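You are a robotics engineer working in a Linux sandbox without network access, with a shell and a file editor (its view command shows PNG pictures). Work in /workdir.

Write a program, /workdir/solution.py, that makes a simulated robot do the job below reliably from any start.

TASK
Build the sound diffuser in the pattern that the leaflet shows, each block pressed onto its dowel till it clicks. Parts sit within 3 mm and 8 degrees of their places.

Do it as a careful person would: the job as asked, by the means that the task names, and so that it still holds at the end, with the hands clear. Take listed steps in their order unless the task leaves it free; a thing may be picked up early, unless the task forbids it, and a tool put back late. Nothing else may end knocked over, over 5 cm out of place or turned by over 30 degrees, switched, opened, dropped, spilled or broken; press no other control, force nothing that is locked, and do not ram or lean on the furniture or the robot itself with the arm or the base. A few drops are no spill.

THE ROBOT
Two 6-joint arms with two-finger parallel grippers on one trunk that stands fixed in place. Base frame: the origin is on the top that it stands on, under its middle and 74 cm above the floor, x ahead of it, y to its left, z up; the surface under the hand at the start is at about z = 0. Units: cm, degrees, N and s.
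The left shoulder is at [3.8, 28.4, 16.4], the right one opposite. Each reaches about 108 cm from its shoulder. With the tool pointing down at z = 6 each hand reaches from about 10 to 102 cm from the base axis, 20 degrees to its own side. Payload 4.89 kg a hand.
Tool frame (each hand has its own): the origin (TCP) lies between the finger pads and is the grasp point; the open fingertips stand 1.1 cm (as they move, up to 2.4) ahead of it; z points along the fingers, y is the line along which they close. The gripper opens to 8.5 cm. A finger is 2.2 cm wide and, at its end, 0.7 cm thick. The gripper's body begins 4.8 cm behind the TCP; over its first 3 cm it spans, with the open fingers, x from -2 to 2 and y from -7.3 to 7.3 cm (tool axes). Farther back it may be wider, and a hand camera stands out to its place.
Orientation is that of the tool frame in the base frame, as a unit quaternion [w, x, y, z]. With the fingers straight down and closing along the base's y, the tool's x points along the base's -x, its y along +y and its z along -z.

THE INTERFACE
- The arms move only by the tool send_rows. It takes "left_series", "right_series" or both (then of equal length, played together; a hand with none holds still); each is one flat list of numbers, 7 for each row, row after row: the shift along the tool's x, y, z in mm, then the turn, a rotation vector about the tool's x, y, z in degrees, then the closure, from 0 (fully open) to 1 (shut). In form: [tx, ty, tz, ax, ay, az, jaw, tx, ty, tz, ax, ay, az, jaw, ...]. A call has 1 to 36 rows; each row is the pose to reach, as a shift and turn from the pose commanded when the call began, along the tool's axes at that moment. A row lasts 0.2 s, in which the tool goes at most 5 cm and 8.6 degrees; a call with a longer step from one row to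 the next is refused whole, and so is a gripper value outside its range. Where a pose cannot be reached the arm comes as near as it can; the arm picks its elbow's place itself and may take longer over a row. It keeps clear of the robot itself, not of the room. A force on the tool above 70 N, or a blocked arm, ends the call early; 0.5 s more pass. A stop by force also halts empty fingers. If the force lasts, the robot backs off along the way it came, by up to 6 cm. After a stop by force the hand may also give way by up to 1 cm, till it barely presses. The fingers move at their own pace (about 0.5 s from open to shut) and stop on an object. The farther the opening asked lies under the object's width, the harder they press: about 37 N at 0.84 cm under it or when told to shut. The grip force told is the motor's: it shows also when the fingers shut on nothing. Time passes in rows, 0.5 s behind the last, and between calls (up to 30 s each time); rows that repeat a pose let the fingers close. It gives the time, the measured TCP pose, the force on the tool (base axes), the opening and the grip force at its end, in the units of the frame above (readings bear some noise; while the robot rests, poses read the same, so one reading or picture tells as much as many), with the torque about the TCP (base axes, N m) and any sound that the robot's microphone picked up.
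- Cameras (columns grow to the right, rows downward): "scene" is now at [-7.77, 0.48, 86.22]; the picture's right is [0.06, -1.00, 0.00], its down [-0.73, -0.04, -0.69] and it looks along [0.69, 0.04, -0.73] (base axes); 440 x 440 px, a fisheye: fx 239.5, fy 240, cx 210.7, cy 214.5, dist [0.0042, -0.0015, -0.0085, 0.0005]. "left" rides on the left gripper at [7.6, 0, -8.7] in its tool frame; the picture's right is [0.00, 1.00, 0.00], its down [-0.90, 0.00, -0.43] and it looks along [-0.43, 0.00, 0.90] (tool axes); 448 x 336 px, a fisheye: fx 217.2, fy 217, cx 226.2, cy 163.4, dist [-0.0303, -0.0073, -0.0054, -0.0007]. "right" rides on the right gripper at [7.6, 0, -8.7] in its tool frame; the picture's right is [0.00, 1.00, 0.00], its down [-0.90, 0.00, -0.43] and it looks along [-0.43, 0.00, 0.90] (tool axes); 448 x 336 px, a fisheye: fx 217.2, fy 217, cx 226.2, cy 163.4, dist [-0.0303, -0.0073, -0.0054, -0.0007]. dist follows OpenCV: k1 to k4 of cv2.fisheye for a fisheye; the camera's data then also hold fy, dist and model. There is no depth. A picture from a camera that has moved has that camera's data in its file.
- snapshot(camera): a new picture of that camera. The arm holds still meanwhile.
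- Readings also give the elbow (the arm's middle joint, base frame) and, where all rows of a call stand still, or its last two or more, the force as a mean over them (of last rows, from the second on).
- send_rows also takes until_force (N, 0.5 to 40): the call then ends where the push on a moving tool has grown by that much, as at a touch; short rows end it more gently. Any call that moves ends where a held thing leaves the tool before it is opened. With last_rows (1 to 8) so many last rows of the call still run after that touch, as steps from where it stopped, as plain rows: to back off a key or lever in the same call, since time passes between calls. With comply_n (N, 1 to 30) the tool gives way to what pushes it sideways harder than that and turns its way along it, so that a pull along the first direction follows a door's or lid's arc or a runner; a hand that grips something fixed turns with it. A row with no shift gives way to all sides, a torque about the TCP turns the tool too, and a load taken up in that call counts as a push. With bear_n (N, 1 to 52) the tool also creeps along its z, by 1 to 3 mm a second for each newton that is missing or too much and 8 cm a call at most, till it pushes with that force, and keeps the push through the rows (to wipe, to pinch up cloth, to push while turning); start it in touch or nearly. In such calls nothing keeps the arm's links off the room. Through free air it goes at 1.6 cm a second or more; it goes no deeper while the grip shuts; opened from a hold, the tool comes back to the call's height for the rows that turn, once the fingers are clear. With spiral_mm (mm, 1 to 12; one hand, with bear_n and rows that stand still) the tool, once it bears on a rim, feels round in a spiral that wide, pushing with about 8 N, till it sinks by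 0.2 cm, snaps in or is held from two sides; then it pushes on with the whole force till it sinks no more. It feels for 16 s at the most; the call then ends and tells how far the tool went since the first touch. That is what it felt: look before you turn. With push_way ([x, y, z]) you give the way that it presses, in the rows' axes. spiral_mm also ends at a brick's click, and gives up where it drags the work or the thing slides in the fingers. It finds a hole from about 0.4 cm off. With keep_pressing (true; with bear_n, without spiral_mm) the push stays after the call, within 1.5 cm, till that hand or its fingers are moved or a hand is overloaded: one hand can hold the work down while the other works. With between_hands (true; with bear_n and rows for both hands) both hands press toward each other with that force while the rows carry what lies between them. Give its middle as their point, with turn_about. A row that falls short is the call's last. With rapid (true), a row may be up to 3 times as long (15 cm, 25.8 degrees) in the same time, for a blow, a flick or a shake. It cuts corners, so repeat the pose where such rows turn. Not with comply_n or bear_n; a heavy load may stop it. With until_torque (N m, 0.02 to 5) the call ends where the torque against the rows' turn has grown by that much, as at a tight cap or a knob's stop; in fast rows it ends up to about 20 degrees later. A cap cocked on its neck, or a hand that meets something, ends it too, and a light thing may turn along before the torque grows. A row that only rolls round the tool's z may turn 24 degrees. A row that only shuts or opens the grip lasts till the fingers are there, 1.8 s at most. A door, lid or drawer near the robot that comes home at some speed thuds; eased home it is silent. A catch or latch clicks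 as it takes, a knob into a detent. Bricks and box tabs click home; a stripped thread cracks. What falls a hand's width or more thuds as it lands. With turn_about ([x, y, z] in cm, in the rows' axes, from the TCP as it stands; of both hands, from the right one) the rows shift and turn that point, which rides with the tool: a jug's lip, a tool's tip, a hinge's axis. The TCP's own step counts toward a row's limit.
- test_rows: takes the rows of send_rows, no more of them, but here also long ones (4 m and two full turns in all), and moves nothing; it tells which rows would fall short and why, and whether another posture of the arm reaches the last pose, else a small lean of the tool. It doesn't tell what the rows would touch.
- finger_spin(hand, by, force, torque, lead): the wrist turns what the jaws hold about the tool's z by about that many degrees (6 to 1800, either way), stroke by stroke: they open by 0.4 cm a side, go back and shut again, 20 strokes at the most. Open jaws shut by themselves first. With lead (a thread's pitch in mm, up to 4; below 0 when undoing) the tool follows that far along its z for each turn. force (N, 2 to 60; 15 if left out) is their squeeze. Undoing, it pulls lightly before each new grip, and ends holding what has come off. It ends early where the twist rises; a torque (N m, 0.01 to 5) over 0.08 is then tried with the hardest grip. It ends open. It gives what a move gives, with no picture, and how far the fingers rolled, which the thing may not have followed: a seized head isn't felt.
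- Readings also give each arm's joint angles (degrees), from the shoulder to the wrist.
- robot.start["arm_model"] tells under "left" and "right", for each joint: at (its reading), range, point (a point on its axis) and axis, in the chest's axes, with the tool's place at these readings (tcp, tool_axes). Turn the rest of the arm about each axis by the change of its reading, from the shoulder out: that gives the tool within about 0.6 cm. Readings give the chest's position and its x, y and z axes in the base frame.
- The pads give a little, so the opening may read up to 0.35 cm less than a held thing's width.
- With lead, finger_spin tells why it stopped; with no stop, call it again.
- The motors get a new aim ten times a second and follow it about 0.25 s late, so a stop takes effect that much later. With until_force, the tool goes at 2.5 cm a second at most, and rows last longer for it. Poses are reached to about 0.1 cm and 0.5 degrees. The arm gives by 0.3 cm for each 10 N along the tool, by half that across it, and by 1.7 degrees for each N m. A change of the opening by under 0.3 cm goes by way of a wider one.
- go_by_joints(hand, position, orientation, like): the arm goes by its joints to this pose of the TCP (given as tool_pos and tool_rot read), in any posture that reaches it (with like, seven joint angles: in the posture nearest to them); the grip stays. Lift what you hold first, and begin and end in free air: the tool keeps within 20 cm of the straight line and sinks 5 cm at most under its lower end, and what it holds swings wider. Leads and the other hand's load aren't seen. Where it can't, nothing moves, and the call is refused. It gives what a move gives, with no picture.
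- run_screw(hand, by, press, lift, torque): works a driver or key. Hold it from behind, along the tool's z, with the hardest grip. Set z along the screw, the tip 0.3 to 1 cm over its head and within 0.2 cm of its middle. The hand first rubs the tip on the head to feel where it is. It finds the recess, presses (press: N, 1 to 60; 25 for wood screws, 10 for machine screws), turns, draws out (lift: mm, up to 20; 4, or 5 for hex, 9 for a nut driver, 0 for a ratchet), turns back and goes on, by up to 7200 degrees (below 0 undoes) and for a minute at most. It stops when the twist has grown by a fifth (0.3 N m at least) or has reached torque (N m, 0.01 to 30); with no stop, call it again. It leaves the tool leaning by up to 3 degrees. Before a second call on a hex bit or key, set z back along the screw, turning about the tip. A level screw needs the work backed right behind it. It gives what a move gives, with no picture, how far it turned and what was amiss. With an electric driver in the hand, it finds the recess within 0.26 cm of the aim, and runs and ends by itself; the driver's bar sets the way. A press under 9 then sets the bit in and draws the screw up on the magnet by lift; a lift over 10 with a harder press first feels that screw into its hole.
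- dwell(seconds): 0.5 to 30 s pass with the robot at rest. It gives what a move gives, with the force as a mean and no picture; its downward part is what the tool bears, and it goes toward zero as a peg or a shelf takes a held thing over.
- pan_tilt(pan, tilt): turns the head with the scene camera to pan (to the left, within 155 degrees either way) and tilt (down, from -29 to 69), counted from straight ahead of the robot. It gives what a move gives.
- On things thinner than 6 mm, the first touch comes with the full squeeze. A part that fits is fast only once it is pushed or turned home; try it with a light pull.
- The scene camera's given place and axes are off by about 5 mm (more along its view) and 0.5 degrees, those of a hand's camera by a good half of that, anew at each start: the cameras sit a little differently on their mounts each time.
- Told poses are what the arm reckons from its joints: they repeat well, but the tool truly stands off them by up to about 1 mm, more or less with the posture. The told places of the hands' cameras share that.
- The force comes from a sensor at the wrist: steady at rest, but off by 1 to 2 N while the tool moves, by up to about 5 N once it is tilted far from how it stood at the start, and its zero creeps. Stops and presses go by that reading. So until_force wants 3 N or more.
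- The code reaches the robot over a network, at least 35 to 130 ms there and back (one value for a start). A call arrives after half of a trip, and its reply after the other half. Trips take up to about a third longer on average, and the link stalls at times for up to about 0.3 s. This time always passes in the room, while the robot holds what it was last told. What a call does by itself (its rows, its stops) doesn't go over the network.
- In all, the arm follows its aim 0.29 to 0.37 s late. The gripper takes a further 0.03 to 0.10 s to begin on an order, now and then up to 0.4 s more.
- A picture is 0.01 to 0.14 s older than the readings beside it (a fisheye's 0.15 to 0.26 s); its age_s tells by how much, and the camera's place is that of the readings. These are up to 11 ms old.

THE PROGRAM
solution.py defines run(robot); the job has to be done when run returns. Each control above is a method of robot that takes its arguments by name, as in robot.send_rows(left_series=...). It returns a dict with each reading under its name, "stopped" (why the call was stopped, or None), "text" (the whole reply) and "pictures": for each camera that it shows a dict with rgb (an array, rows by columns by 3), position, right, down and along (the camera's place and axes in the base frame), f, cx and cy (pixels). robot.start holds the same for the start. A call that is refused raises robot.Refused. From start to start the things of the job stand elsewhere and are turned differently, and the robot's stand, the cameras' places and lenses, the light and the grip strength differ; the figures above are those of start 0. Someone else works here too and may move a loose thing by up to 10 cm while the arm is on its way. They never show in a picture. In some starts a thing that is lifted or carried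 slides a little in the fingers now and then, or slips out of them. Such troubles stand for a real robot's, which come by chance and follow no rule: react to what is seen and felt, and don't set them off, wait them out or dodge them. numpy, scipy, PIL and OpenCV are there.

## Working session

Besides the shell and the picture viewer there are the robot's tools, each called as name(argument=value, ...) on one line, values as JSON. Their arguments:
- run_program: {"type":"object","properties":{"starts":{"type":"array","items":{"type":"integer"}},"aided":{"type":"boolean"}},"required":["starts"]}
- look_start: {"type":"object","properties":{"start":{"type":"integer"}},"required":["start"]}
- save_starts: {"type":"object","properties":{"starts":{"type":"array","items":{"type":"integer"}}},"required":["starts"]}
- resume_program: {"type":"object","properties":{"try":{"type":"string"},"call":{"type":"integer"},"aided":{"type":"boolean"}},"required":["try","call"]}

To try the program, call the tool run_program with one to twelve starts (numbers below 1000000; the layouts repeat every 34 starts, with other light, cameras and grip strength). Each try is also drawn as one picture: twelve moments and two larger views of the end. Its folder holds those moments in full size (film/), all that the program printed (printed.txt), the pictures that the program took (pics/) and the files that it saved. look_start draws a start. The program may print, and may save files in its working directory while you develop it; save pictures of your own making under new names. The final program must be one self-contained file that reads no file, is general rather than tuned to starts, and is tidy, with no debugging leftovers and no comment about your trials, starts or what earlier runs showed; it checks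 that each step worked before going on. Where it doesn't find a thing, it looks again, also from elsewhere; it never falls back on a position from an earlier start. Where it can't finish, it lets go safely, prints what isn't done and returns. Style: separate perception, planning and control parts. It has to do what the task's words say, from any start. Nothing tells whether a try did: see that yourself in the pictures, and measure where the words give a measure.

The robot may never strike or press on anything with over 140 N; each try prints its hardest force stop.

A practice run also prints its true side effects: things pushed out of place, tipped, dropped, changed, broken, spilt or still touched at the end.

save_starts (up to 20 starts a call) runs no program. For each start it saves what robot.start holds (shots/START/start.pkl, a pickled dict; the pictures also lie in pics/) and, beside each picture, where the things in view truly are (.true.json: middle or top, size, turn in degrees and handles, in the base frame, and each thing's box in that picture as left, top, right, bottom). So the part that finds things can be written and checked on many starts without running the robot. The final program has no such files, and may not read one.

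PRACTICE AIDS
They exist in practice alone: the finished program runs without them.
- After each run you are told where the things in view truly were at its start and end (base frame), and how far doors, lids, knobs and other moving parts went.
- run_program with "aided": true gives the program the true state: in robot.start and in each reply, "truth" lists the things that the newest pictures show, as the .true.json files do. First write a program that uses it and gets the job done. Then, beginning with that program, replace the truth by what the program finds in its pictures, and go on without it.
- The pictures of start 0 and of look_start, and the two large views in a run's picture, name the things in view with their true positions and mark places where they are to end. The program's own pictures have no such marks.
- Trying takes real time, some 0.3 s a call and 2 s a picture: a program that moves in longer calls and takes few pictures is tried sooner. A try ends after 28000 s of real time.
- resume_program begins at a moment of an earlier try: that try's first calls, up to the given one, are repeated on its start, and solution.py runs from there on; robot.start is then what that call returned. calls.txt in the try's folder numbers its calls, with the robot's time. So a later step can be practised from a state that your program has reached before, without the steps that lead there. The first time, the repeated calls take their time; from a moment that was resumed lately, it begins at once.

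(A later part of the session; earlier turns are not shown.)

```bash
cd /workdir && wc -l parts/* && cat parts/p0_head* parts/p1_geometry* parts/p2_robot*
```

```text
    14 parts/p0_head.py
   151 parts/p1_geometry.py
   136 parts/p2_robot.py
   106 parts/p3_world.py
   311 parts/p4a_views.py
   369 parts/p4b_finders.py
   450 parts/p5_planning.py
   134 parts/p6_control.py
   464 parts/p7_task.py
  2135 total
"""Builds the sound diffuser: twelve blocks go onto the dowels of the frame, as the leaflet shows.

Parts: geometry, the robot's model, the world model, perception, planning, control, and the job itself.
Units are cm, degrees and N, in the base frame.
"""
import functools
from dataclasses import dataclass

import cv2
import numpy as np
from scipy import ndimage
from scipy.optimize import least_squares
from scipy.spatial.transform import Rotation

# ======================================================================================
# Geometry
# ======================================================================================
X, Y, Z = np.eye(3)
DOWN = np.diag([-1.0, 1.0, -1.0])  # tool axes with the fingers straight down


def unit(v):
    v = np.asarray(v, float)
    return v / (np.linalg.norm(v, axis=-1, keepdims=True) + 1e-12)


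def turn(axis, degrees):
    """Rotation matrix about an axis."""
    return Rotation.from_rotvec(unit(axis) * np.radians(degrees)).as_matrix()


def rotvec(R):
    """Rotation vector of a matrix, in degrees."""
    return Rotation.from_matrix(R).as_rotvec(degrees=True)


def wrap(degrees, period=360.0):
    return (degrees + period / 2) % period - period / 2


def heading(v):
    return float(np.degrees(np.arctan2(v[1], v[0])))


def angle_between(a, b):
    return float(np.degrees(np.arccos(np.clip(unit(a) @ unit(b), -1, 1))))


def pose(R=np.eye(3), p=(0, 0, 0)):
    """A pose is a 4 x 4 matrix."""
    T = np.eye(4)
    T[:3, :3], T[:3, 3] = R, p
    return T


def flat_pose(x, y, yaw, z=0.0):
    return pose(turn(Z, yaw), (x, y, z))


def inverse(T):
    return pose(T[:3, :3].T, -T[:3, :3].T @ T[:3, 3])


def shifted(T, by):
    return pose(T[:3, :3], T[:3, 3] + by)


def apply(T, points):
    return np.asarray(points, float) @ T[:3, :3].T + T[:3, 3]


def gap(A, B):
    """Distance (cm) and angle (degrees) between two poses."""
    return np.linalg.norm(A[:3, 3] - B[:3, 3]), np.linalg.norm(rotvec(A[:3, :3].T @ B[:3, :3]))


def blend(A, B, s):
    """The pose a share s of the straight way from A to B."""
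    step = Rotation.from_rotvec(s * rotvec(A[:3, :3].T @ B[:3, :3]), degrees=True).as_matrix()
    return pose(A[:3, :3] @ step, A[:3, 3] + s * (B[:3, 3] - A[:3, 3]))


def straight(A, B, cm=1.5, degrees=5.0):
    """Poses on the straight way from A to B, without A."""
    distance, angle = gap(A, B)
    n = max(1, int(np.ceil(max(distance / cm, angle / degrees))))
    return [blend(A, B, (i + 1) / n) for i in range(n)]


def grid(*axes):
    """All combinations of the given values, one for each row."""
    return np.stack(np.meshgrid(*axes, indexing="ij"), -1).reshape(-1, len(axes)).astype(float)


def compass(n):
    """n level unit vectors, evenly spread."""
    angles = np.arange(n) * 2 * np.pi / n
    return np.stack([np.cos(angles), np.sin(angles), 0 * angles], -1)


def turn_onto(a, b):
    """The least rotation that takes the direction a to b."""
    return turn(np.cross(a, b) + 1e-9 * X, angle_between(a, b))


CORNERS = grid([-1, 1], [-1, 1], [-1, 1])


class Box:
    def __init__(self, T, size):
        self.T, self.half = T, np.asarray(size, float) / 2

    @staticmethod
    def between(low, high):
        return Box(pose(p=np.add(low, high) / 2), np.subtract(high, low))

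    @property
    def centre(self):
        return self.T[:3, 3]

    def corners(self):
        return apply(self.T, CORNERS * self.half)

    def distance(self, points):
        """Signed distance of points from the surface."""
        d = np.abs((points - self.centre) @ self.T[:3, :3]) - self.half
        return np.linalg.norm(np.maximum(d, 0), axis=-1) + np.minimum(d.max(-1), 0)

    def hides(self, eye, points, grow=0.0):
        """Whether the box stands between the eye and each point."""
        R = self.T[:3, :3]
        origin, way = (eye - self.centre) @ R, (points - eye) @ R
        way = np.where(np.abs(way) < 1e-9, 1e-9, way)
        a, b = (-self.half - grow - origin) / way, (self.half + grow - origin) / way
        enter, leave = np.minimum(a, b).max(-1), np.maximum(a, b).min(-1)
        return (enter < leave) & (leave > 0) & (enter < 1)


def bead(a, b, radius, spacing=None):
    """Spheres (x, y, z, r) along a segment; a and b may be stacks of points."""
    a, b = np.asarray(a, float), np.asarray(b, float)
    length = np.linalg.norm(b - a, axis=-1).max()
    s = np.linspace(0, 1, int(np.ceil(length / (spacing or radius) - 1e-6)) + 1)[:, None]
    centres = a[..., None, :] + s * (b - a)[..., None, :]
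    return np.concatenate([centres, np.full(centres.shape[:-1] + (1,), radius)], -1)


def grown(spheres, by):
    return spheres + (0, 0, 0, by)


def sphere_gap(a, b):
    """Least gap between two sets of spheres, or between those of two stacks."""
    squares = ((a[..., :3] ** 2).sum(-1)[..., :, None] + (b[..., :3] ** 2).sum(-1)[..., None, :]
               - 2 * a[..., :3] @ np.swapaxes(b[..., :3], -1, -2))
    return (np.sqrt(np.abs(squares)) - a[..., :, None, 3] - b[..., None, :, 3]).min((-1, -2))


def moved_spheres(T, spheres):
    """Spheres carried by a pose, or by each of a stack of poses."""
    centres = spheres[:, :3] @ np.swapaxes(T[..., :3, :3], -1, -2) + T[..., None, :3, 3]
    radii = np.broadcast_to(spheres[:, 3:], centres.shape[:-1] + (1,))
    return np.concatenate([centres, radii], -1)


# ======================================================================================
# The robot's shape and kinematics
# ======================================================================================
SIDES = {"left": 1.0, "right": -1.0}
CAMERA_AT = np.array([7.6, 0.0, -8.7])  # in the tool frame
FULL_OPENING = 8.5


def tip_lead(opening):
    """How far the fingertips stand ahead of the TCP; the fingers swing on 5.7 cm links."""
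    return 1.1 + np.sqrt(5.715 ** 2 - (3.76 - (FULL_OPENING - opening) / 2) ** 2) - 4.3


@functools.lru_cache(maxsize=None)
def gripper_spheres(opening):
    """Spheres that cover the gripper and its camera, in the tool frame: (pads), (all else)."""
    half, tip = opening / 2, tip_lead(opening)
    crank = (5.5 + 0.1 * opening, -5.7 - 0.3 * opening)
    pads, rest = [], [bead((0, 0, -13.5), (0, 0, -16), 4.0), bead((4.5, 0, -11.5), (6.5, 0, -10.7), 0.9),
                      [(8.15, 0, -9.9, 2.0)]]
    for s in (-1, 1):
        for x in (-0.7, 0, 0.7):
            pads.append(bead((x, s * (half + 0.4), tip - 0.4), (x, s * (half + 0.55), tip - 3.6), 0.42, 0.8))
        for x in (-1, 1):
            rest.append(bead((0.6 * x, s * (half + 1.0), tip - 4.4), (0.6 * x, s * (half + 2.1), tip - 5.0), 0.85, 1.3))
            rest.append(bead((0.6 * x, s * (half + 2.1), tip - 6.2), (0.6 * x, s * crank[0], crank[1]), 0.9, 1.5))
            rest.append(bead((1.3 * x, s * (half + 0.7), tip - 4.7), (1.3 * x, s * 1.3, -7.6), 0.7, 1.5))
        rest.append([(0, s * 1.0, -6.3, 1.5), (0, s * 2.4, -8.2, 1.9), (0, s * 4.5, -8.2, 1.2)])
    ring = np.radians(np.arange(0, 360, 45))
    rest.append(np.stack([2.5 * np.cos(ring), 2.5 * np.sin(ring), 0 * ring - 11, 0 * ring + 1.5], -1))
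    return np.concatenate(pads), np.concatenate(rest)


MAST = np.concatenate([bead((0, 0, 1), (0, 0, 6), 5.3), bead((-3, 0, 13), (4, 0, 13), 3.8),
                       bead((0, 0, 18), (-8, 0, 78), 2.2, 3.0)])


class Arm:
    """Closed-form kinematics of one arm, with the elbow up and the wrist bent down."""

    def __init__(self, side, start):
        model = start["arm_model"][side]
        point, axis = np.array(model["point"]), np.array(model["axis"])
        self.sign = SIDES[side]
        self.base = point[0] + start["chest position"]
        inward = -self.sign * unit(axis[1])
        self.shoulder_offset = (point[1] - point[0]) @ inward
        self.elbow_offset = (point[3] - point[0]) @ inward
        self.wrist_offset = (point[5] - point[0]) @ inward
        self.upper = np.linalg.norm(np.cross(point[3] - point[1], inward))
        self.fore = np.linalg.norm(point[4] - point[3])
        self.knuckle = abs((point[6] - point[5]) @ unit(axis[5]))
        self.hand = abs((np.array(model["tcp"]) - point[5]) @ unit(axis[6]))
        self.limits = np.delete(np.array(model["range"], float), 2, axis=0)
        self.foot = np.concatenate([bead(self.base - 15 * Z, self.base - 14 * Z, 7.6), bead(self.base - 10 * Z, self.base + 2 * Z, 6.0, 3)])

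    def _axes(self, q):
        """Unit vectors along the links for joint angles q (n x 6, degrees)."""
        q = np.radians(q)
        yaw = -self.sign * q[:, 0]
        out = np.stack([np.cos(yaw), np.sin(yaw), 0 * yaw], -1)
        inward = self.sign * np.cross(out, Z)

        def leaning(a):
            return np.sin(a)[:, None] * out + np.cos(a)[:, None] * Z

        pitch = q[:, 1] + q[:, 2] - q[:, 3] + np.pi / 2
        along = np.sin(q[:, 4:5]) * leaning(pitch + np.pi / 2) + np.cos(q[:, 4:5]) * inward
        return inward, leaning(q[:, 1]), leaning(q[:, 1] + q[:, 2]), leaning(pitch), along

    def forward(self, q):
        """Tool poses (n x 4 x 4) for joint angles (n x 6)."""
        inward, upper, fore, knuckle, along = self._axes(q)
        roll = np.radians(self.sign * q[:, 5:6])
        x = -np.cos(roll) * knuckle + np.sin(roll) * np.cross(along, knuckle)
        T = np.tile(np.eye(4), (len(q), 1, 1))
        T[:, :3, 0], T[:, :3, 1], T[:, :3, 2] = x, np.cross(along, x), along
        T[:, :3, 3] = (self.base + self.wrist_offset * inward + self.upper * upper + self.fore * fore
                       + self.knuckle * knuckle + self.hand * along)
        return T

    def inverse(self, T):
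        """Joint angles for tool poses, and the degrees left to the nearest limit (below 0: out of reach)."""
        T = np.asarray(T).reshape(-1, 4, 4)
        along = T[:, :3, 2]
        wrist = T[:, :3, 3] - self.hand * along - self.base
        radius = np.hypot(wrist[:, 0], wrist[:, 1])
        swing = np.arcsin(np.clip(self.wrist_offset / (radius + 1e-9), -1, 1))
        yaw = np.arctan2(wrist[:, 1], wrist[:, 0]) + self.sign * swing
        out = np.stack([np.cos(yaw), np.sin(yaw), 0 * yaw], -1)
        inward = self.sign * np.cross(out, Z)
        bend = np.arccos(np.clip((along * inward).sum(-1), -1, 1))
        pitch = np.arctan2(-along[:, 2], (along * out).sum(-1))
        knuckle = np.sin(pitch)[:, None] * out + np.cos(pitch)[:, None] * Z
        goal = wrist - self.knuckle * knuckle
        r, h = (goal * out).sum(-1), goal[:, 2]
        cosine = (r * r + h * h - self.upper ** 2 - self.fore ** 2) / (2 * self.upper * self.fore)
        elbow = np.arccos(np.clip(cosine, -1, 1))
        shoulder = np.arctan2(r, h) - np.arctan2(self.fore * np.sin(elbow), self.upper + self.fore * np.cos(elbow))
        x = T[:, :3, 0]
        roll = self.sign * np.arctan2((x * np.cross(along, knuckle)).sum(-1), -(x * knuckle).sum(-1))
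        q = np.degrees(np.stack([-self.sign * yaw, shoulder, elbow, shoulder + elbow - pitch + np.pi / 2, bend, roll], -1))
        spare = np.minimum(q - self.limits[:, 0], self.limits[:, 1] - q).min(-1)
        singular = np.stack([80 - np.degrees(swing), q[:, 2] - 12, 72 - np.abs(q[:, 4] - 90)]).min(0)
        return q, np.minimum(spare, singular)

    def links(self, q):
        """Spheres that cover the links: (shoulder housing), (upper arm), (forearm), (wrist)."""
        inward, upper, fore, knuckle, along = self._axes(q)
        base = np.tile(self.base, (len(q), 1))
        shoulder = base + self.shoulder_offset * inward
        top = shoulder + self.upper * upper
        elbow = base + self.elbow_offset * inward + self.upper * upper
        wrist = elbow + self.fore * fore
        cross = wrist + (self.wrist_offset - self.elbow_offset) * inward
        hub = cross + self.knuckle * knuckle
        groups = ([bead(base + 4 * inward, shoulder + 2.3 * inward, 6.2, 3), bead(shoulder - 3 * Z, shoulder - 4.5 * Z, 4.2)],
                  [bead(shoulder + 8 * upper, top, 5.2, 4), bead(elbow + inward, top + 1.5 * inward, 6.2, 4)],
                  [bead(elbow, wrist, 3.9, 4)],
                  [bead(wrist - 2 * inward, cross, 4.3, 3), bead(cross - 2 * knuckle, hub, 4.3, 3),
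                   bead(hub - 2 * along, hub + 8 * along, 4.3, 3)])
        return [np.concatenate(group, 1) for group in groups]

    def spheres(self, poses, opening):
        """Spheres that cover all that moves of the arm, for each of the tool's poses."""
        poses = np.reshape(poses, (-1, 4, 4))
        hand = moved_spheres(poses, np.concatenate(gripper_spheres(round(opening, 1))))
        return np.concatenate(self.links(self.inverse(poses)[0]) + [hand], 1)


@dataclass
class Hand:
    T: np.ndarray  # the commanded pose
    opening: float = FULL_OPENING
    block: object = None  # what it holds
    grasp: np.ndarray = None  # the tool's pose in that block's axes
```

```bash
cd /workdir && cat parts/p3_world* parts/p5_planning*
```

```text
# ======================================================================================
# The things of the job
# ======================================================================================
WIDTH = 4.5
HEIGHTS = {"cream": 3.0, "orange": 5.5, "blue": 8.0, "black": 10.5}  # in the order of the leaflet's steps
COLOURS = list(HEIGHTS)
EDGE_INSET = 0.018  # a block's edges show this far inside its nominal size
EACH = 3  # blocks of each colour
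CELLS = [(row, column) for row in range(3) for column in range(4)]  # row 0 lies at the hanger
PITCH, PLATE_TOP, RIM_TOP = 4.7, 2.0, 2.3
DOWEL_RADIUS, DOWEL_EDGE, DOWEL_TOP = 0.39, 2.95, 3.2  # a chamfer lies between its edge and its top
FRAME_SIZE = (21.2, 16.5, RIM_TOP)
HANGER = Box(pose(p=(0, 9.8, 1.0)), (4.8, 3.1, 2.0))  # in the frame's own axes
BOARD_SIZE = (31.0, 28.0, 1.1)
SHEET_SIZE, SHEET_SLOPE = (42.0, 31.2), 58.0
CHART_AT, CHART_PITCH = (13.0, 5.9), 2.5  # the view from above, on the sheet
DESK_WIDTH = 117.0


def block_size(colour):
    return WIDTH, WIDTH, HEIGHTS[colour]


def cell_offset(cell):
    """Place of a cell from the middle of the grid, in pitches."""
    return np.array([cell[1] - 1.5, 1.0 - cell[0]])


def seat(cell, colour):
    """Pose of a block that sits home on its dowel, in the frame's own axes."""
    return pose(p=(*PITCH * cell_offset(cell), PLATE_TOP + HEIGHTS[colour] / 2))


class Block(Box):
    """A loose block. Once `ends_known`, its hole lies at its own -z end."""

    def __init__(self, colour, T, support=1.0, views=()):
        super().__init__(T, block_size(colour))
        self.colour, self.support, self.views = colour, support, list(views)
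        self.ends_known = self.ends_sought = self.examined = False
        self.moves = 0  # how often the robot has set it down

    def turn_ends(self):
        self.T = self.T @ pose(turn(X, 180))

    def turns_left(self):
        """Quarter turns that bring the hole down: 0 standing, 1 lying, 2 on its head."""
        return int(np.round(angle_between(self.T[:3, 2], Z) / 90))


class World:
    def __init__(self):
        self.frame = None  # pose of the middle of the dowel grid; +y points to the hanger
        self.sheet = None  # pose of the middle of the leaflet's lower edge; z is the sheet's normal
        self.desk = None  # y of the desk's right and left edges
        self.boards, self.loose = [], []
        self.pattern, self.placed = {}, {}  # cell: colour

    def due(self):
        """The colour of the leaflet's step that is next; None when all are done."""
        return next((colour for colour in COLOURS if list(self.placed.values()).count(colour) < EACH), None)

    def free_cells(self, colour):
        return [cell for cell in CELLS if self.pattern[cell] == colour and cell not in self.placed]

    def on_desk(self, points, inset):
        right, left = self.desk or (-99, 99)
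        return (points[..., 1] > right + inset) & (points[..., 1] < left + 6 - inset)

    def placed_boxes(self, frame=None):
        frame = self.frame if frame is None else frame
        return [Box(frame @ seat(cell, colour), block_size(colour)) for cell, colour in self.placed.items()]

    def frame_boxes(self):
        """The plate, its hanger and the free dowels."""
        if self.frame is None:
            return []
        dowels = [Box(self.frame @ pose(p=(*PITCH * cell_offset(cell), DOWEL_TOP / 2)), (2 * DOWEL_RADIUS, 2 * DOWEL_RADIUS, DOWEL_TOP))
                  for cell in CELLS if cell not in self.placed]
        return [Box(self.frame @ pose(p=(0, 0, RIM_TOP / 2)), FRAME_SIZE), Box(self.frame @ HANGER.T, 2 * HANGER.half), *dowels]

    def leaflet_boxes(self):
        """The leaning sheet, and the stand behind it."""
        if self.sheet is None:
            return []
        width, length = SHEET_SIZE
        upright = self.sheet @ pose(turn(X, -SHEET_SLOPE))
        return [Box(self.sheet @ pose(p=(0, length / 2, -0.5)), (width, length, 1.0)),
                Box(upright @ pose(p=(0, 12.5, 4)), (width, 15, 8)), Box(upright @ pose(p=(0, 16.5, 9)), (width, 8, 18))]

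    def keep_out(self):
        """The neighbouring benches with what stands on them, and wherever the leaflet may be till it is found."""
        right, left = self.desk or (-50, 42)
        zones = [((-20, -150, 0), (100, right, 12.5)), ((-20, -150, 0), (100, right - 5, 31)),
                 ((-20, left + 8, 0), (100, 150, 7)), ((-20, left + 12, 0), (100, 150, 28))]
        if self.sheet is None:
            zones.append(((44, -45, 0), (100, 45, 27)))
        return [Box.between(*zone) for zone in zones]

    def standing_boxes(self):
        """All but the loose blocks."""
        return self.frame_boxes() + self.placed_boxes() + self.leaflet_boxes() + self.boards + self.keep_out()

    def screens(self, but=None):
        """What may hide something from a camera."""
        return [block for block in self.loose if block is not but] + self.placed_boxes() + self.leaflet_boxes()[:1]
# ======================================================================================
# Planning
# ======================================================================================
TRAVEL_HEIGHT = 15.0  # fingers and loads travel above the tallest block
TRAVEL_MARGIN = 2.0
GRASP_MARGIN = 0.25
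SELF_MARGIN = 2.6  # the robot keeps about this far from itself
ARM_GAP = 4.0  # between one arm and the way of the other
MOST_TILT = 62.0  # of the tool from straight down
RELEASE_OPENING = 5.6
MOST_MOVES = 3  # of a block that is only set aside
RESTING = (np.eye(3), turn(Y, 90), turn(Y, -90), turn(Y, 180))  # standing, lying either way, on its head
PARKED = ((-5, 60, 55, 90, 0), (-10, 35, 25, 90, 0))  # joints 2 to 6
NO_SPHERES = np.zeros((0, 4))


def other(side):
    return next(name for name in SIDES if name != side)


def tilt(R):
    """Degrees by which the fingers lean from straight down."""
    return angle_between(R[:3, 2], -Z)


def backed(T, by):
    return shifted(T, -by * T[:3, 2])


def centred(grasp):
    """The same grasp, with the block's axes chosen so that the fingers close along its y."""
    return flat_pose(0, 0, 90 - 90 * round(heading(grasp[:3, 1]) / 90)) @ grasp


def load_spheres(colour, grasp, radius=0.0):
    """Spheres along the edges of a held block, in the tool frame."""
    points = apply(inverse(grasp), block_outline(colour, 1.5).points)
    return np.column_stack([points, np.full(len(points), radius)])


@functools.lru_cache(maxsize=None)
def grasps(colour):
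    """(cost, tool pose in the block's axes) for each way to hold a block, with the fingers closing along its y."""
    block, found = Box(np.eye(4), block_size(colour)), []
    for pitch in (0, 180, *(sign * a for a in (15, 32, 45, 58, 75, 90, 105, 122, 135, 148, 165) for sign in (1, -1))):
        R = turn(Y, pitch) @ DOWN
        side, _, end = np.sign(np.round(-R[:, 2], 3))
        endwise = abs(R[2, 2]) > 0.9
        holds = ((0, 1.8, 0), (0.3, 0.95, 0)) if endwise else ((0, 2.3, 0), (0.2, 1.5, 0), (0.2, 2.3, 0.7), (0.4, 1.5, 0.7))
        for cost, inset, aside in holds:
            pinch = np.array([side * aside, 0, end * max(block.half[2] - inset, 0)])
            grasp = backed(pose(R, pinch), tip_lead(WIDTH) - 1.0)
            palm = moved_spheres(grasp, gripper_spheres(WIDTH)[1])
            if (block.distance(palm[:, :3]) - palm[:, 3]).min() > 0.15 and not any(np.allclose(grasp, g) for _, g in found):
                found.append((cost, grasp))
    return found


def onward_grasp(colour, R):
    """A plain grasp for taking a block on towards its dowel, when it rests turned by R."""
    options = [flat_pose(0, 0, spin) @ grasp for _, grasp in grasps(colour) for spin in (0, 180)]
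    return min((grasp for grasp in options if tilt(R @ grasp[:3, :3]) < 46), key=lambda grasp: tilt(grasp) - R[2] @ grasp[:3, 0])


@dataclass
class Move:
    """A route to a pose in free air, from where the hand looks and then goes on to its goal."""
    side: str
    legs: list
    goal: np.ndarray = None
    opening: float = None
    block: Block = None
    cell: tuple = None

    @property
    def ready(self):
        return self.legs[-1][-1]


class Planner:
    def __init__(self, arms, hands, world):
        self.arms, self.hands, self.world = arms, hands, world
        self.failures = []  # (side, tool pose) that didn't work out
        self.hold_yaw = True  # till it is known what stands near the shoulders

    # ---- collisions

    def joints(self, side):
        return self.arms[side].inverse(self.hands[side].T)[0][0]

    def body_spheres(self, side):
        return self.arms[side].spheres(self.hands[side].T, self.hands[side].opening)[0]

    def fixtures(self):
        return np.concatenate([MAST] + [arm.foot for arm in self.arms.values()])

    def load(self, side):
        hand = self.hands[side]
        return load_spheres(hand.block.colour, hand.grasp) if hand.block else NO_SPHERES

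    def free_yaws(self, side):
        """The span through which the first joint turns without sweeping a block away with the shoulder housing."""
        yaws = np.arange(-125.0, 126)
        now = self.joints(side)[0]
        if self.hold_yaw:
            return now - 1, now + 1
        housing = self.arms[side].links(np.pad(yaws[:, None], ((0, 0), (0, 5))))[0]
        room = np.full(len(yaws), 9.0)
        for box in self.world.loose + self.world.placed_boxes():
            room = np.minimum(room, (box.distance(housing[..., :3]) - housing[..., 3]).min(1))
        blocked = yaws[(room < min(0.5, np.interp(now, yaws, room) - 0.05)) & (np.abs(yaws - now) > 0.5)]
        return blocked[blocked < now].max(initial=-126), blocked[blocked > now].min(initial=126)

    def clearance(self, side, poses, opening, load=NO_SPHERES, margin=0.0, but=None, beside=NO_SPHERES):
        """For each tool pose, the room that is left beyond the margin; below 0 it collides or is out of reach."""
        poses = np.reshape(poses, (-1, 4, 4))
        arm = self.arms[side]
        q, spare = arm.inverse(poses)
        low, high = self.free_yaws(side)
        result = np.full(len(poses), -9.0)
        reached = (spare > 1.5) & (q[:, 0] > low) & (q[:, 0] < high)
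        if not reached.any():
            return result
        housing, upper, fore, wrist = arm.links(q[reached])
        pads, rest = gripper_spheres(round(opening, 1))
        hand = moved_spheres(poses[reached], grown(np.concatenate([pads, grown(rest, 0.2), load]), margin))
        links = grown(np.concatenate([upper, fore, wrist], 1), 1.0)
        moving = np.concatenate([hand, links], 1)
        room = np.minimum((hand[..., 2] - hand[..., 3]).min(1), 3.0)
        index, spheres = np.repeat(np.arange(len(moving)), moving.shape[1]), moving.reshape(-1, 4)
        for box in [block for block in self.world.loose if block is not but] + self.world.standing_boxes():
            reach = np.abs(box.T[:3, :3]) @ box.half + 3
            near = np.flatnonzero(spheres[:, 2] - spheres[:, 3] < box.centre[2] + reach[2])
            near = near[(np.abs(spheres[near, :2] - box.centre[:2]) < reach[:2] + spheres[near, 3:]).all(1)]
            np.minimum.at(room, index[near], box.distance(spheres[near, :3]) - spheres[near, 3])
        bare = moved_spheres(poses[reached], np.concatenate(gripper_spheres(FULL_OPENING)))
        ends = np.concatenate([grown(bare, SELF_MARGIN), grown(wrist, SELF_MARGIN + 1.5), moved_spheres(poses[reached], grown(load, 1.0))], 1)
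        outer = np.concatenate([ends, grown(fore, SELF_MARGIN + 1)], 1)
        gaps = [room, sphere_gap(outer, np.concatenate([grown(MAST, -1.0), arm.foot, self.arms[other(side)].foot])),
                sphere_gap(ends, np.concatenate([housing, upper[:, :6]], 1)), sphere_gap(bare, fore) - 1.5, sphere_gap(upper, MAST) - 1]
        if len(beside):
            gaps.append(sphere_gap(np.concatenate([outer, grown(np.concatenate([upper, housing], 1), SELF_MARGIN)], 1), beside) - 1)
        result[reached] = np.min(gaps, axis=0)
        return result

    def effort(self, side, poses):
        """Cost of taking a hand to each pose: far joint travel, reaching across, joints near their limits, past failures."""
        poses = np.reshape(poses, (-1, 4, 4))
        q, spare = self.arms[side].inverse(poses)
        cost = (np.abs(q - self.joints(side)).max(1) / 250 + 0.04 * np.maximum(20 - spare, 0)
                + 0.03 * np.maximum(-SIDES[side] * poses[:, 1, 3], 0))
        for failed_side, T in self.failures:
            if failed_side == side:
                alike = (poses[:, :3, :3] * T[:3, :3]).sum((1, 2)) > 2.75
                cost += 0.8 * (alike & (np.linalg.norm(poses[:, :3, 3] - T[:3, 3], axis=1) < 3))
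        return cost

    # ---- routes

    def swing(self, side, A, B):
        """Poses on the way from A to B by the joints, with an even climb."""
        arm = self.arms[side]
        start, end = arm.inverse([A, B])[0]
        share = np.linspace(0, 1, 2 + int(max(np.abs(end - start).max() / 6, np.abs(end - start)[:3].max() / 2)))[1:]
        poses = arm.forward(start + share[:, None] * (end - start))
        poses[:, 2, 3] = A[2, 3] + share * (B[2, 3] - A[2, 3])
        poses[-1] = B
        return poses

    def ways_out(self, side, T):
        """Ways in which a hand may rise: straight up, back along the fingers, or away from its shoulder."""
        away = unit((T[:3, 3] - self.arms[side].base) * (1, 1, 0))
        return [way for way in unit([Z, Z - T[:3, 2], -T[:3, 2], Z + 0.4 * away, Z + away]) if way[2] > 0.3]

    def route(self, side, goal, beside=NO_SPHERES):
        """Legs that take a hand up, across and down to a pose; None if there are none."""
        hand, arm, load = self.hands[side], self.arms[side], self.load(side)
        carried = np.concatenate([*gripper_spheres(round(hand.opening, 1)), load])

        def room(poses):
            return self.clearance(side, poses, hand.opening, load, TRAVEL_MARGIN, beside=beside).min()

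        def raised(poses, height):
            poses = np.array(poses)
            spheres = moved_spheres(poses, carried)
            poses[..., 2, 3] += np.maximum(height - (spheres[..., 2] - spheres[..., 3]).min(-1), 0)
            return poses

        def above(T, height, least):
            tops = [shifted(T, (raised(T, height) - T)[2, 3] * way / way[2]) for way in self.ways_out(side, T)]
            return next((top for top in tops if room(straight(T, top)) >= least), None)

        tightest = min(0.0, room(hand.T) - 0.05)
        distance, angle = gap(hand.T, goal)
        if distance < 5 and angle < 20 and room(straight(hand.T, goal)) >= tightest:
            return [straight(hand.T, goal)]
        for height, detour in ((TRAVEL_HEIGHT, False), (22, False), (30, False), (36, False), (22, True), (36, True)):
            stops = [above(hand.T, height, tightest), above(goal, height, 0.0)]
            if any(stop is None for stop in stops):
                continue
            if detour:
                stops[1:1] = arm.forward(np.array([(yaw, 0, 85, 85, 90, roll) for yaw, *_, roll in arm.inverse(stops)[0]]))
            legs = [list(raised(self.swing(side, A, B), height)) for A, B in zip(stops, stops[1:])]
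            rooms = self.clearance(side, np.concatenate(legs), hand.opening, load, TRAVEL_MARGIN, beside=beside)
            if rooms[2:].min(initial=rooms[-1]) >= 0 and rooms.min() >= tightest:
                return [straight(hand.T, stops[0]), *legs, straight(stops[-1], goal)]
        return None

    def free_pose(self, side, poses, opening, load=NO_SPHERES):
        """The first of the poses that has the room needed for travel."""
        room = self.clearance(side, poses, opening, load, TRAVEL_MARGIN)
        return poses[int(np.argmax(room > 0.05))] if room.max() > 0.05 else None

    def is_parked(self, side):
        return any(np.abs(self.joints(side)[1:] - shape).max() < 3 for shape in PARKED)

    def parking(self, side, needed=NO_SPHERES):
        """A route to a raised rest that keeps off the spheres which the other arm needs."""
        arm = self.arms[side]
        yaws = [self.joints(side)[0], *np.arange(-75.0, 91, 15)]
        options = sorted((abs(yaw + 15) / 50 + k, (yaw, *shape)) for yaw in yaws for k, shape in enumerate(PARKED))
        poses = arm.forward(np.array([q for _, q in options]))
        for T in poses[self.clearance(side, poses, self.hands[side].opening, margin=TRAVEL_MARGIN) > 0]:
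            if not len(needed) or sphere_gap(arm.spheres(T, FULL_OPENING)[0], needed) > ARM_GAP + 1:
                legs = self.route(side, T, beside=self.body_spheres(other(side)))
                if legs:
                    return legs
        return None

    def swept(self, move):
        """Spheres that the arm fills in a move."""
        poses = np.concatenate(move.legs + ([] if move.goal is None else [straight(move.ready, move.goal)]))
        poses = np.concatenate([poses[::3], [move.ready], poses[-1:]])
        load = moved_spheres(poses, self.load(move.side))
        return np.concatenate([self.arms[move.side].spheres(poses, FULL_OPENING), load], 1).reshape(-1, 4)

    # ---- where to look from

    def viewpoint(self, point, distance, way=Z, spread=20, sides=SIDES, unlike=(), but=None):
        """A move to where a hand's camera sees a point, if it can be from the given way and unlike the given views."""
        onto = turn_onto(Z, way)
        ways = [(0, unit(way))] + [(0.45 * k, onto @ turn(axis, k * spread) @ Z) for k in (1, 2) for axis in compass(8)]
        screens = [box for box in self.world.screens(but) if box.distance(point) > 0]
        costs, poses = [], []
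        for cost, out in ways:
            eye = point + distance * out
            hidden = any(box.hides(eye, point + 0.5 * CORNERS, 0.3).any() for box in screens)
            if angle_between(out, Z) < 60 and not hidden:
                for roll in range(0, 360, 45):
                    R = turn_onto(Z, out) @ turn(Z, roll) @ DOWN @ turn(Y, 15)
                    costs.append(cost + sum(1.2 * max(0, 1 - angle_between(view.eye - point, out) / 35)
                                            + 0.8 * max(0, 1 - angle_between(view.axes[0], R[:, 1]) / 110) for view in unlike))
                    poses.append(pose(R, eye - R @ CAMERA_AT))
        trials = [(cost + 0.3 * self.is_parked(side), side, T) for side in sides if poses and not self.hands[other(side)].block
                  for cost, T, room in zip(costs + self.effort(side, poses), poses, self.clearance(
                      side, poses, self.hands[side].opening, self.load(side), TRAVEL_MARGIN)) if room > 0]
        tries = 0
        for _, side, T in sorted(trials, key=lambda trial: trial[0]):
            arm = self.arms[side]
            own = np.concatenate([part[0] for part in arm.links(arm.inverse(T)[0])[:2]] + [self.fixtures()])
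            if sphere_gap(bead(apply(T, CAMERA_AT), point, 1.0, 2.0)[:-1], own) > 0:
                legs, tries = self.route(side, T), tries + 1
                if legs or tries == 8:
                    return legs and Move(side, legs)
        return None

    # ---- picking

    def pick(self, block, purpose):
        """A move to take a block: to "seat" it, to "turn" it a quarter nearer to upright, or to "shift" it."""
        trials = []
        for side in SIDES:
            options = []
            for cost, grasp in grasps(block.colour):
                tools = [block.T @ flat_pose(0, 0, spin) @ grasp for spin in (0, 90, 180, 270)]
                tools = [T for T in tools if tilt(T) <= MOST_TILT]
                later = self.later_cost(side, block, grasp, purpose) if tools else None
                if later is not None:
                    options += [(cost + later + (tilt(T) / 60) ** 2, T) for T in tools]
            if not options:
                continue
            costs, tools = (np.array(column) for column in zip(*options))
            costs += self.effort(side, tools)
            shut = self.clearance(side, tools, WIDTH, but=block)
            costs, tools, shut = (values[shut > GRASP_MARGIN] for values in (costs, tools, shut))
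            for narrowness, opening in ((0, 7.4), (0.3, 6.4), (0.8, 5.6)) if len(tools) else ():
                room = self.clearance(side, tools, opening, but=block)
                total = costs + narrowness + np.maximum(1.2 - room, 0) + np.maximum(0.6 - shut, 0)
                trials += [(cost, side, T, opening) for cost, T, r in zip(total, tools, room) if r > GRASP_MARGIN]
        routes = 0
        for _, side, T, opening in sorted(trials, key=lambda trial: trial[0]):
            ready = self.free_pose(side, [backed(T, by) for by in (7, 10, 13, 17)], FULL_OPENING)
            if (ready is not None and self.clearance(side, straight(ready, T), opening, but=block).min() > GRASP_MARGIN
                    and self.lift(side, T, block)):
                legs, routes = self.route(side, ready), routes + 1
                if legs or routes == 6:
                    return legs and Move(side, legs, T, opening, block)
        return None

    def later_cost(self, side, block, grasp, purpose):
        """What a grasp costs when the block is put down again; None if it doesn't serve the purpose."""
        if purpose == "seat":
            return tilt(grasp) / 10 if self.seatings(side, block.colour, grasp) else None
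        for R in RESTING:
            gain = block.turns_left() - Block(block.colour, pose(R)).turns_left()
            if gain >= (purpose == "turn") and tilt(R @ grasp[:3, :3]) <= MOST_TILT:
                return (tilt(R @ grasp[:3, :3]) / 60) ** 2 - gain
        return None

    def lift(self, side, tool, block):
        """Poses that lift a block clear of its neighbours."""
        grasp = inverse(block.T) @ tool
        for way in self.ways_out(side, tool):
            poses = [shifted(tool, by * way) for by in np.arange(1.0, 12)]
            if self.clearance(side, poses, WIDTH, load_spheres(block.colour, grasp, -0.6), but=block).min() > 0.1:
                return poses
        return None

    def hindrances(self, blocks):
        """Loose blocks that may keep the arms from these, the likeliest first."""
        def nearness(block):
            to_base = min(np.hypot(*(block.centre - arm.base)[:2]) for arm in self.arms.values())
            tall = block.corners()[:, 2].max() > 7
            return min(*(np.linalg.norm(block.centre - target.centre) for target in blocks if target is not block),
                       self.world.frame_boxes()[0].distance(block.centre) + 2, to_base - 12 if tall else 99)

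        return sorted((block for block in self.world.loose if nearness(block) < 16), key=nearness)

    def next_pick(self):
        """The block to take next: one off the frame, one of the colour that is due, or one that is in their way."""
        world = self.world
        due = sorted((block for block in world.loose if block.colour == world.due()), key=Block.turns_left)

        def useful(block):
            return self.pick(block, "turn" if block.turns_left() else "seat")

        for block in world.loose:
            outline = apply(block.T, block_outline(block.colour, 1.1).points)
            if world.frame_boxes()[0].distance(outline * (1, 1, 0)).min() < 0.3:
                move = (block in due and useful(block)) or self.pick(block, "shift")
                if move:
                    return move
        for block in due:
            move = useful(block) or (not block.moves and block.turns_left() == 0 and self.pick(block, "shift"))
            if move:
                return move
        hindrances = self.hindrances(due) if due else []
        for block in hindrances:
            world.loose.remove(block)
            helps = any(useful(target) for target in due if target is not block)
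            world.loose.append(block)
            move = helps and self.pick(block, "shift")
            if move:
                return move
        movable = sorted((block for block in due + hindrances if block.moves < MOST_MOVES), key=lambda block: block.moves)
        return next(filter(None, (self.pick(block, "shift") for block in movable)), None)

    # ---- putting down

    def seatings(self, side, colour, grasp):
        """(cost, cell, tool pose) for each way to press a block home that is held so."""
        if tilt(grasp) > 20:
            return []
        world = self.world
        cells = [cell for cell in world.free_cells(colour) for _ in range(4)]
        tools = np.array([world.frame @ seat(cell, colour) @ flat_pose(0, 0, 90 * k) @ grasp for k, cell in enumerate(cells)])
        if not cells:
            return []
        room = np.min([self.clearance(side, [shifted(T, by * Z) for T in tools], opening)
                       for opening, by in ((WIDTH, 0), (RELEASE_OPENING, 0), (RELEASE_OPENING, 3), (WIDTH, 7))], axis=0)
        eyes = tools[:, :2, :3] @ CAMERA_AT + tools[:, :2, 3]
        to_base = np.min([np.linalg.norm(tools[:, :2, 3] - arm.base[:2], axis=1) for arm in self.arms.values()], axis=0)
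        costs = (self.effort(side, tools) + 0.06 * np.linalg.norm(eyes - world.frame[:2, 3], axis=1)
                 + np.maximum(1.0 - room, 0) + 0.5 * np.maximum(27 - to_base, 0))
        return sorted((trial for trial, r in zip(zip(costs, cells, tools), room) if r > 0.2), key=lambda trial: trial[0])

    def seating(self, side):
        """A move to over a free dowel for the held block."""
        hand, world = self.hands[side], self.world
        colour = hand.block.colour
        tallest = max([DOWEL_TOP - PLATE_TOP] + [HEIGHTS[placed] for placed in world.placed.values()])
        for _, cell, T in self.seatings(side, colour, hand.grasp)[:6]:
            column = apply(T, self.load(side)[:, :3])[None] + np.arange(0, 12, 2.0)[:, None, None] * Z
            if any(block.distance(column).min() < 0.3 for block in world.loose):
                continue
            ready = self.free_pose(side, [shifted(T, (tallest + by) * Z) for by in (2.5, 5.5, 9, 13)], WIDTH, self.load(side))
            legs = ready is not None and self.route(side, ready)
            if legs:
                return Move(side, legs, T, cell=cell)
        return None

    def descent(self, move):
        """Tool poses from over a cell to just over its dowel, each as far from the neighbours as can be."""
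        world = self.world
        neighbours = [(PLATE_TOP + HEIGHTS[colour], PITCH * (cell_offset(cell) - cell_offset(move.cell)))
                      for cell, colour in world.placed.items() if np.abs(np.subtract(cell, move.cell)).max() == 1]
        shifts = grid(np.linspace(-0.3, 0.3, 7), np.linspace(-0.3, 0.3, 7))
        stops = []
        for level in sorted({top for top, _ in neighbours}, reverse=True):
            gaps = np.min([np.abs(place - shifts).max(1) for top, place in neighbours if top >= level], axis=0)
            best = shifts[(gaps - 0.1 * np.linalg.norm(shifts, axis=1)).argmax()]
            stops += [(*best, level + 0.8), (*best, level - 0.5)]
        stops.append((0, 0, DOWEL_TOP + 0.4))
        return [shifted(move.goal, world.frame[:3, :3] @ stop - PLATE_TOP * Z) for stop in stops]

    def free_spots(self, near, radius):
        """(cost, point) of flat places with room for a block and the hand."""
        world = self.world
        spots = grid(np.arange(16, 59, 2.5), np.arange(world.desk[0] + 10, world.desk[1] - 7, 2.5), [0])
        flat = np.ones(len(spots), bool)
        for board in world.boards:
            edge = Box(board.T, (*BOARD_SIZE[:2], 99)).distance(spots)
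            flat &= np.abs(edge) > radius + 0.8
            spots[edge < 0, 2] = BOARD_SIZE[2]
        boxes = world.loose + world.frame_boxes() + world.leaflet_boxes()
        room = np.min([box.distance(spots + 3 * Z) for box in boxes], axis=0) - radius
        to_base = np.min([np.linalg.norm(spots[:, :2] - arm.base[:2], axis=1) for arm in self.arms.values()], axis=0)
        costs = (0.4 * np.maximum(7 - room, 0) + 0.3 * np.maximum(11 - world.frame_boxes()[0].distance(spots), 0)
                 + 0.3 * np.maximum(32 - to_base, 0) + 0.025 * np.linalg.norm(spots[:, :2] - near[:2], axis=1))
        usable = flat & (room > 1.5) & (to_base > 26)
        chosen = []
        for cost, spot in sorted(zip(costs[usable], spots[usable]), key=lambda pair: pair[0]):
            if len(chosen) < 20 and all(np.linalg.norm(spot - taken) > 4.5 for _, taken in chosen):
                chosen.append((cost, spot))
        return chosen

    def set_down(self, side):
        """A move to over a free spot, where the held block comes to rest as near to upright as the grasp lets it."""
        hand = self.hands[side]
        for R in RESTING:
            if tilt(R @ hand.grasp[:3, :3]) > MOST_TILT + 8:
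                continue
            extent = np.abs(R) @ hand.block.half
            options = [(cost, pose(turn(Z, yaw) @ R, spot + extent[2] * Z) @ hand.grasp)
                       for cost, spot in self.free_spots(hand.T[:3, 3], np.hypot(*extent[:2])) for yaw in range(0, 360, 30)]
            if not options:
                continue
            costs, tools = (np.array(column) for column in zip(*options))
            room = np.min([self.clearance(side, [backed(T, by) for T in tools], opening)
                           for opening, by in ((WIDTH, 0), (7.0, 0), (7.0, 4), (7.0, 9))], axis=0)
            onward = self.clearance(side, tools @ inverse(hand.grasp) @ onward_grasp(hand.block.colour, R), 7.4)
            costs += self.effort(side, tools) + np.maximum(1.5 - room, 0) + 3 * np.clip(1.2 - onward, 0, 1)
            for i in [i for i in np.argsort(costs) if room[i] > GRASP_MARGIN][:12]:
                ready = self.free_pose(side, [shifted(tools[i], by * Z) for by in (3, 6, 10, 14)], WIDTH, self.load(side))
                legs = ready is not None and self.route(side, ready)
                if legs:
                    return Move(side, legs, tools[i])
        return None
```

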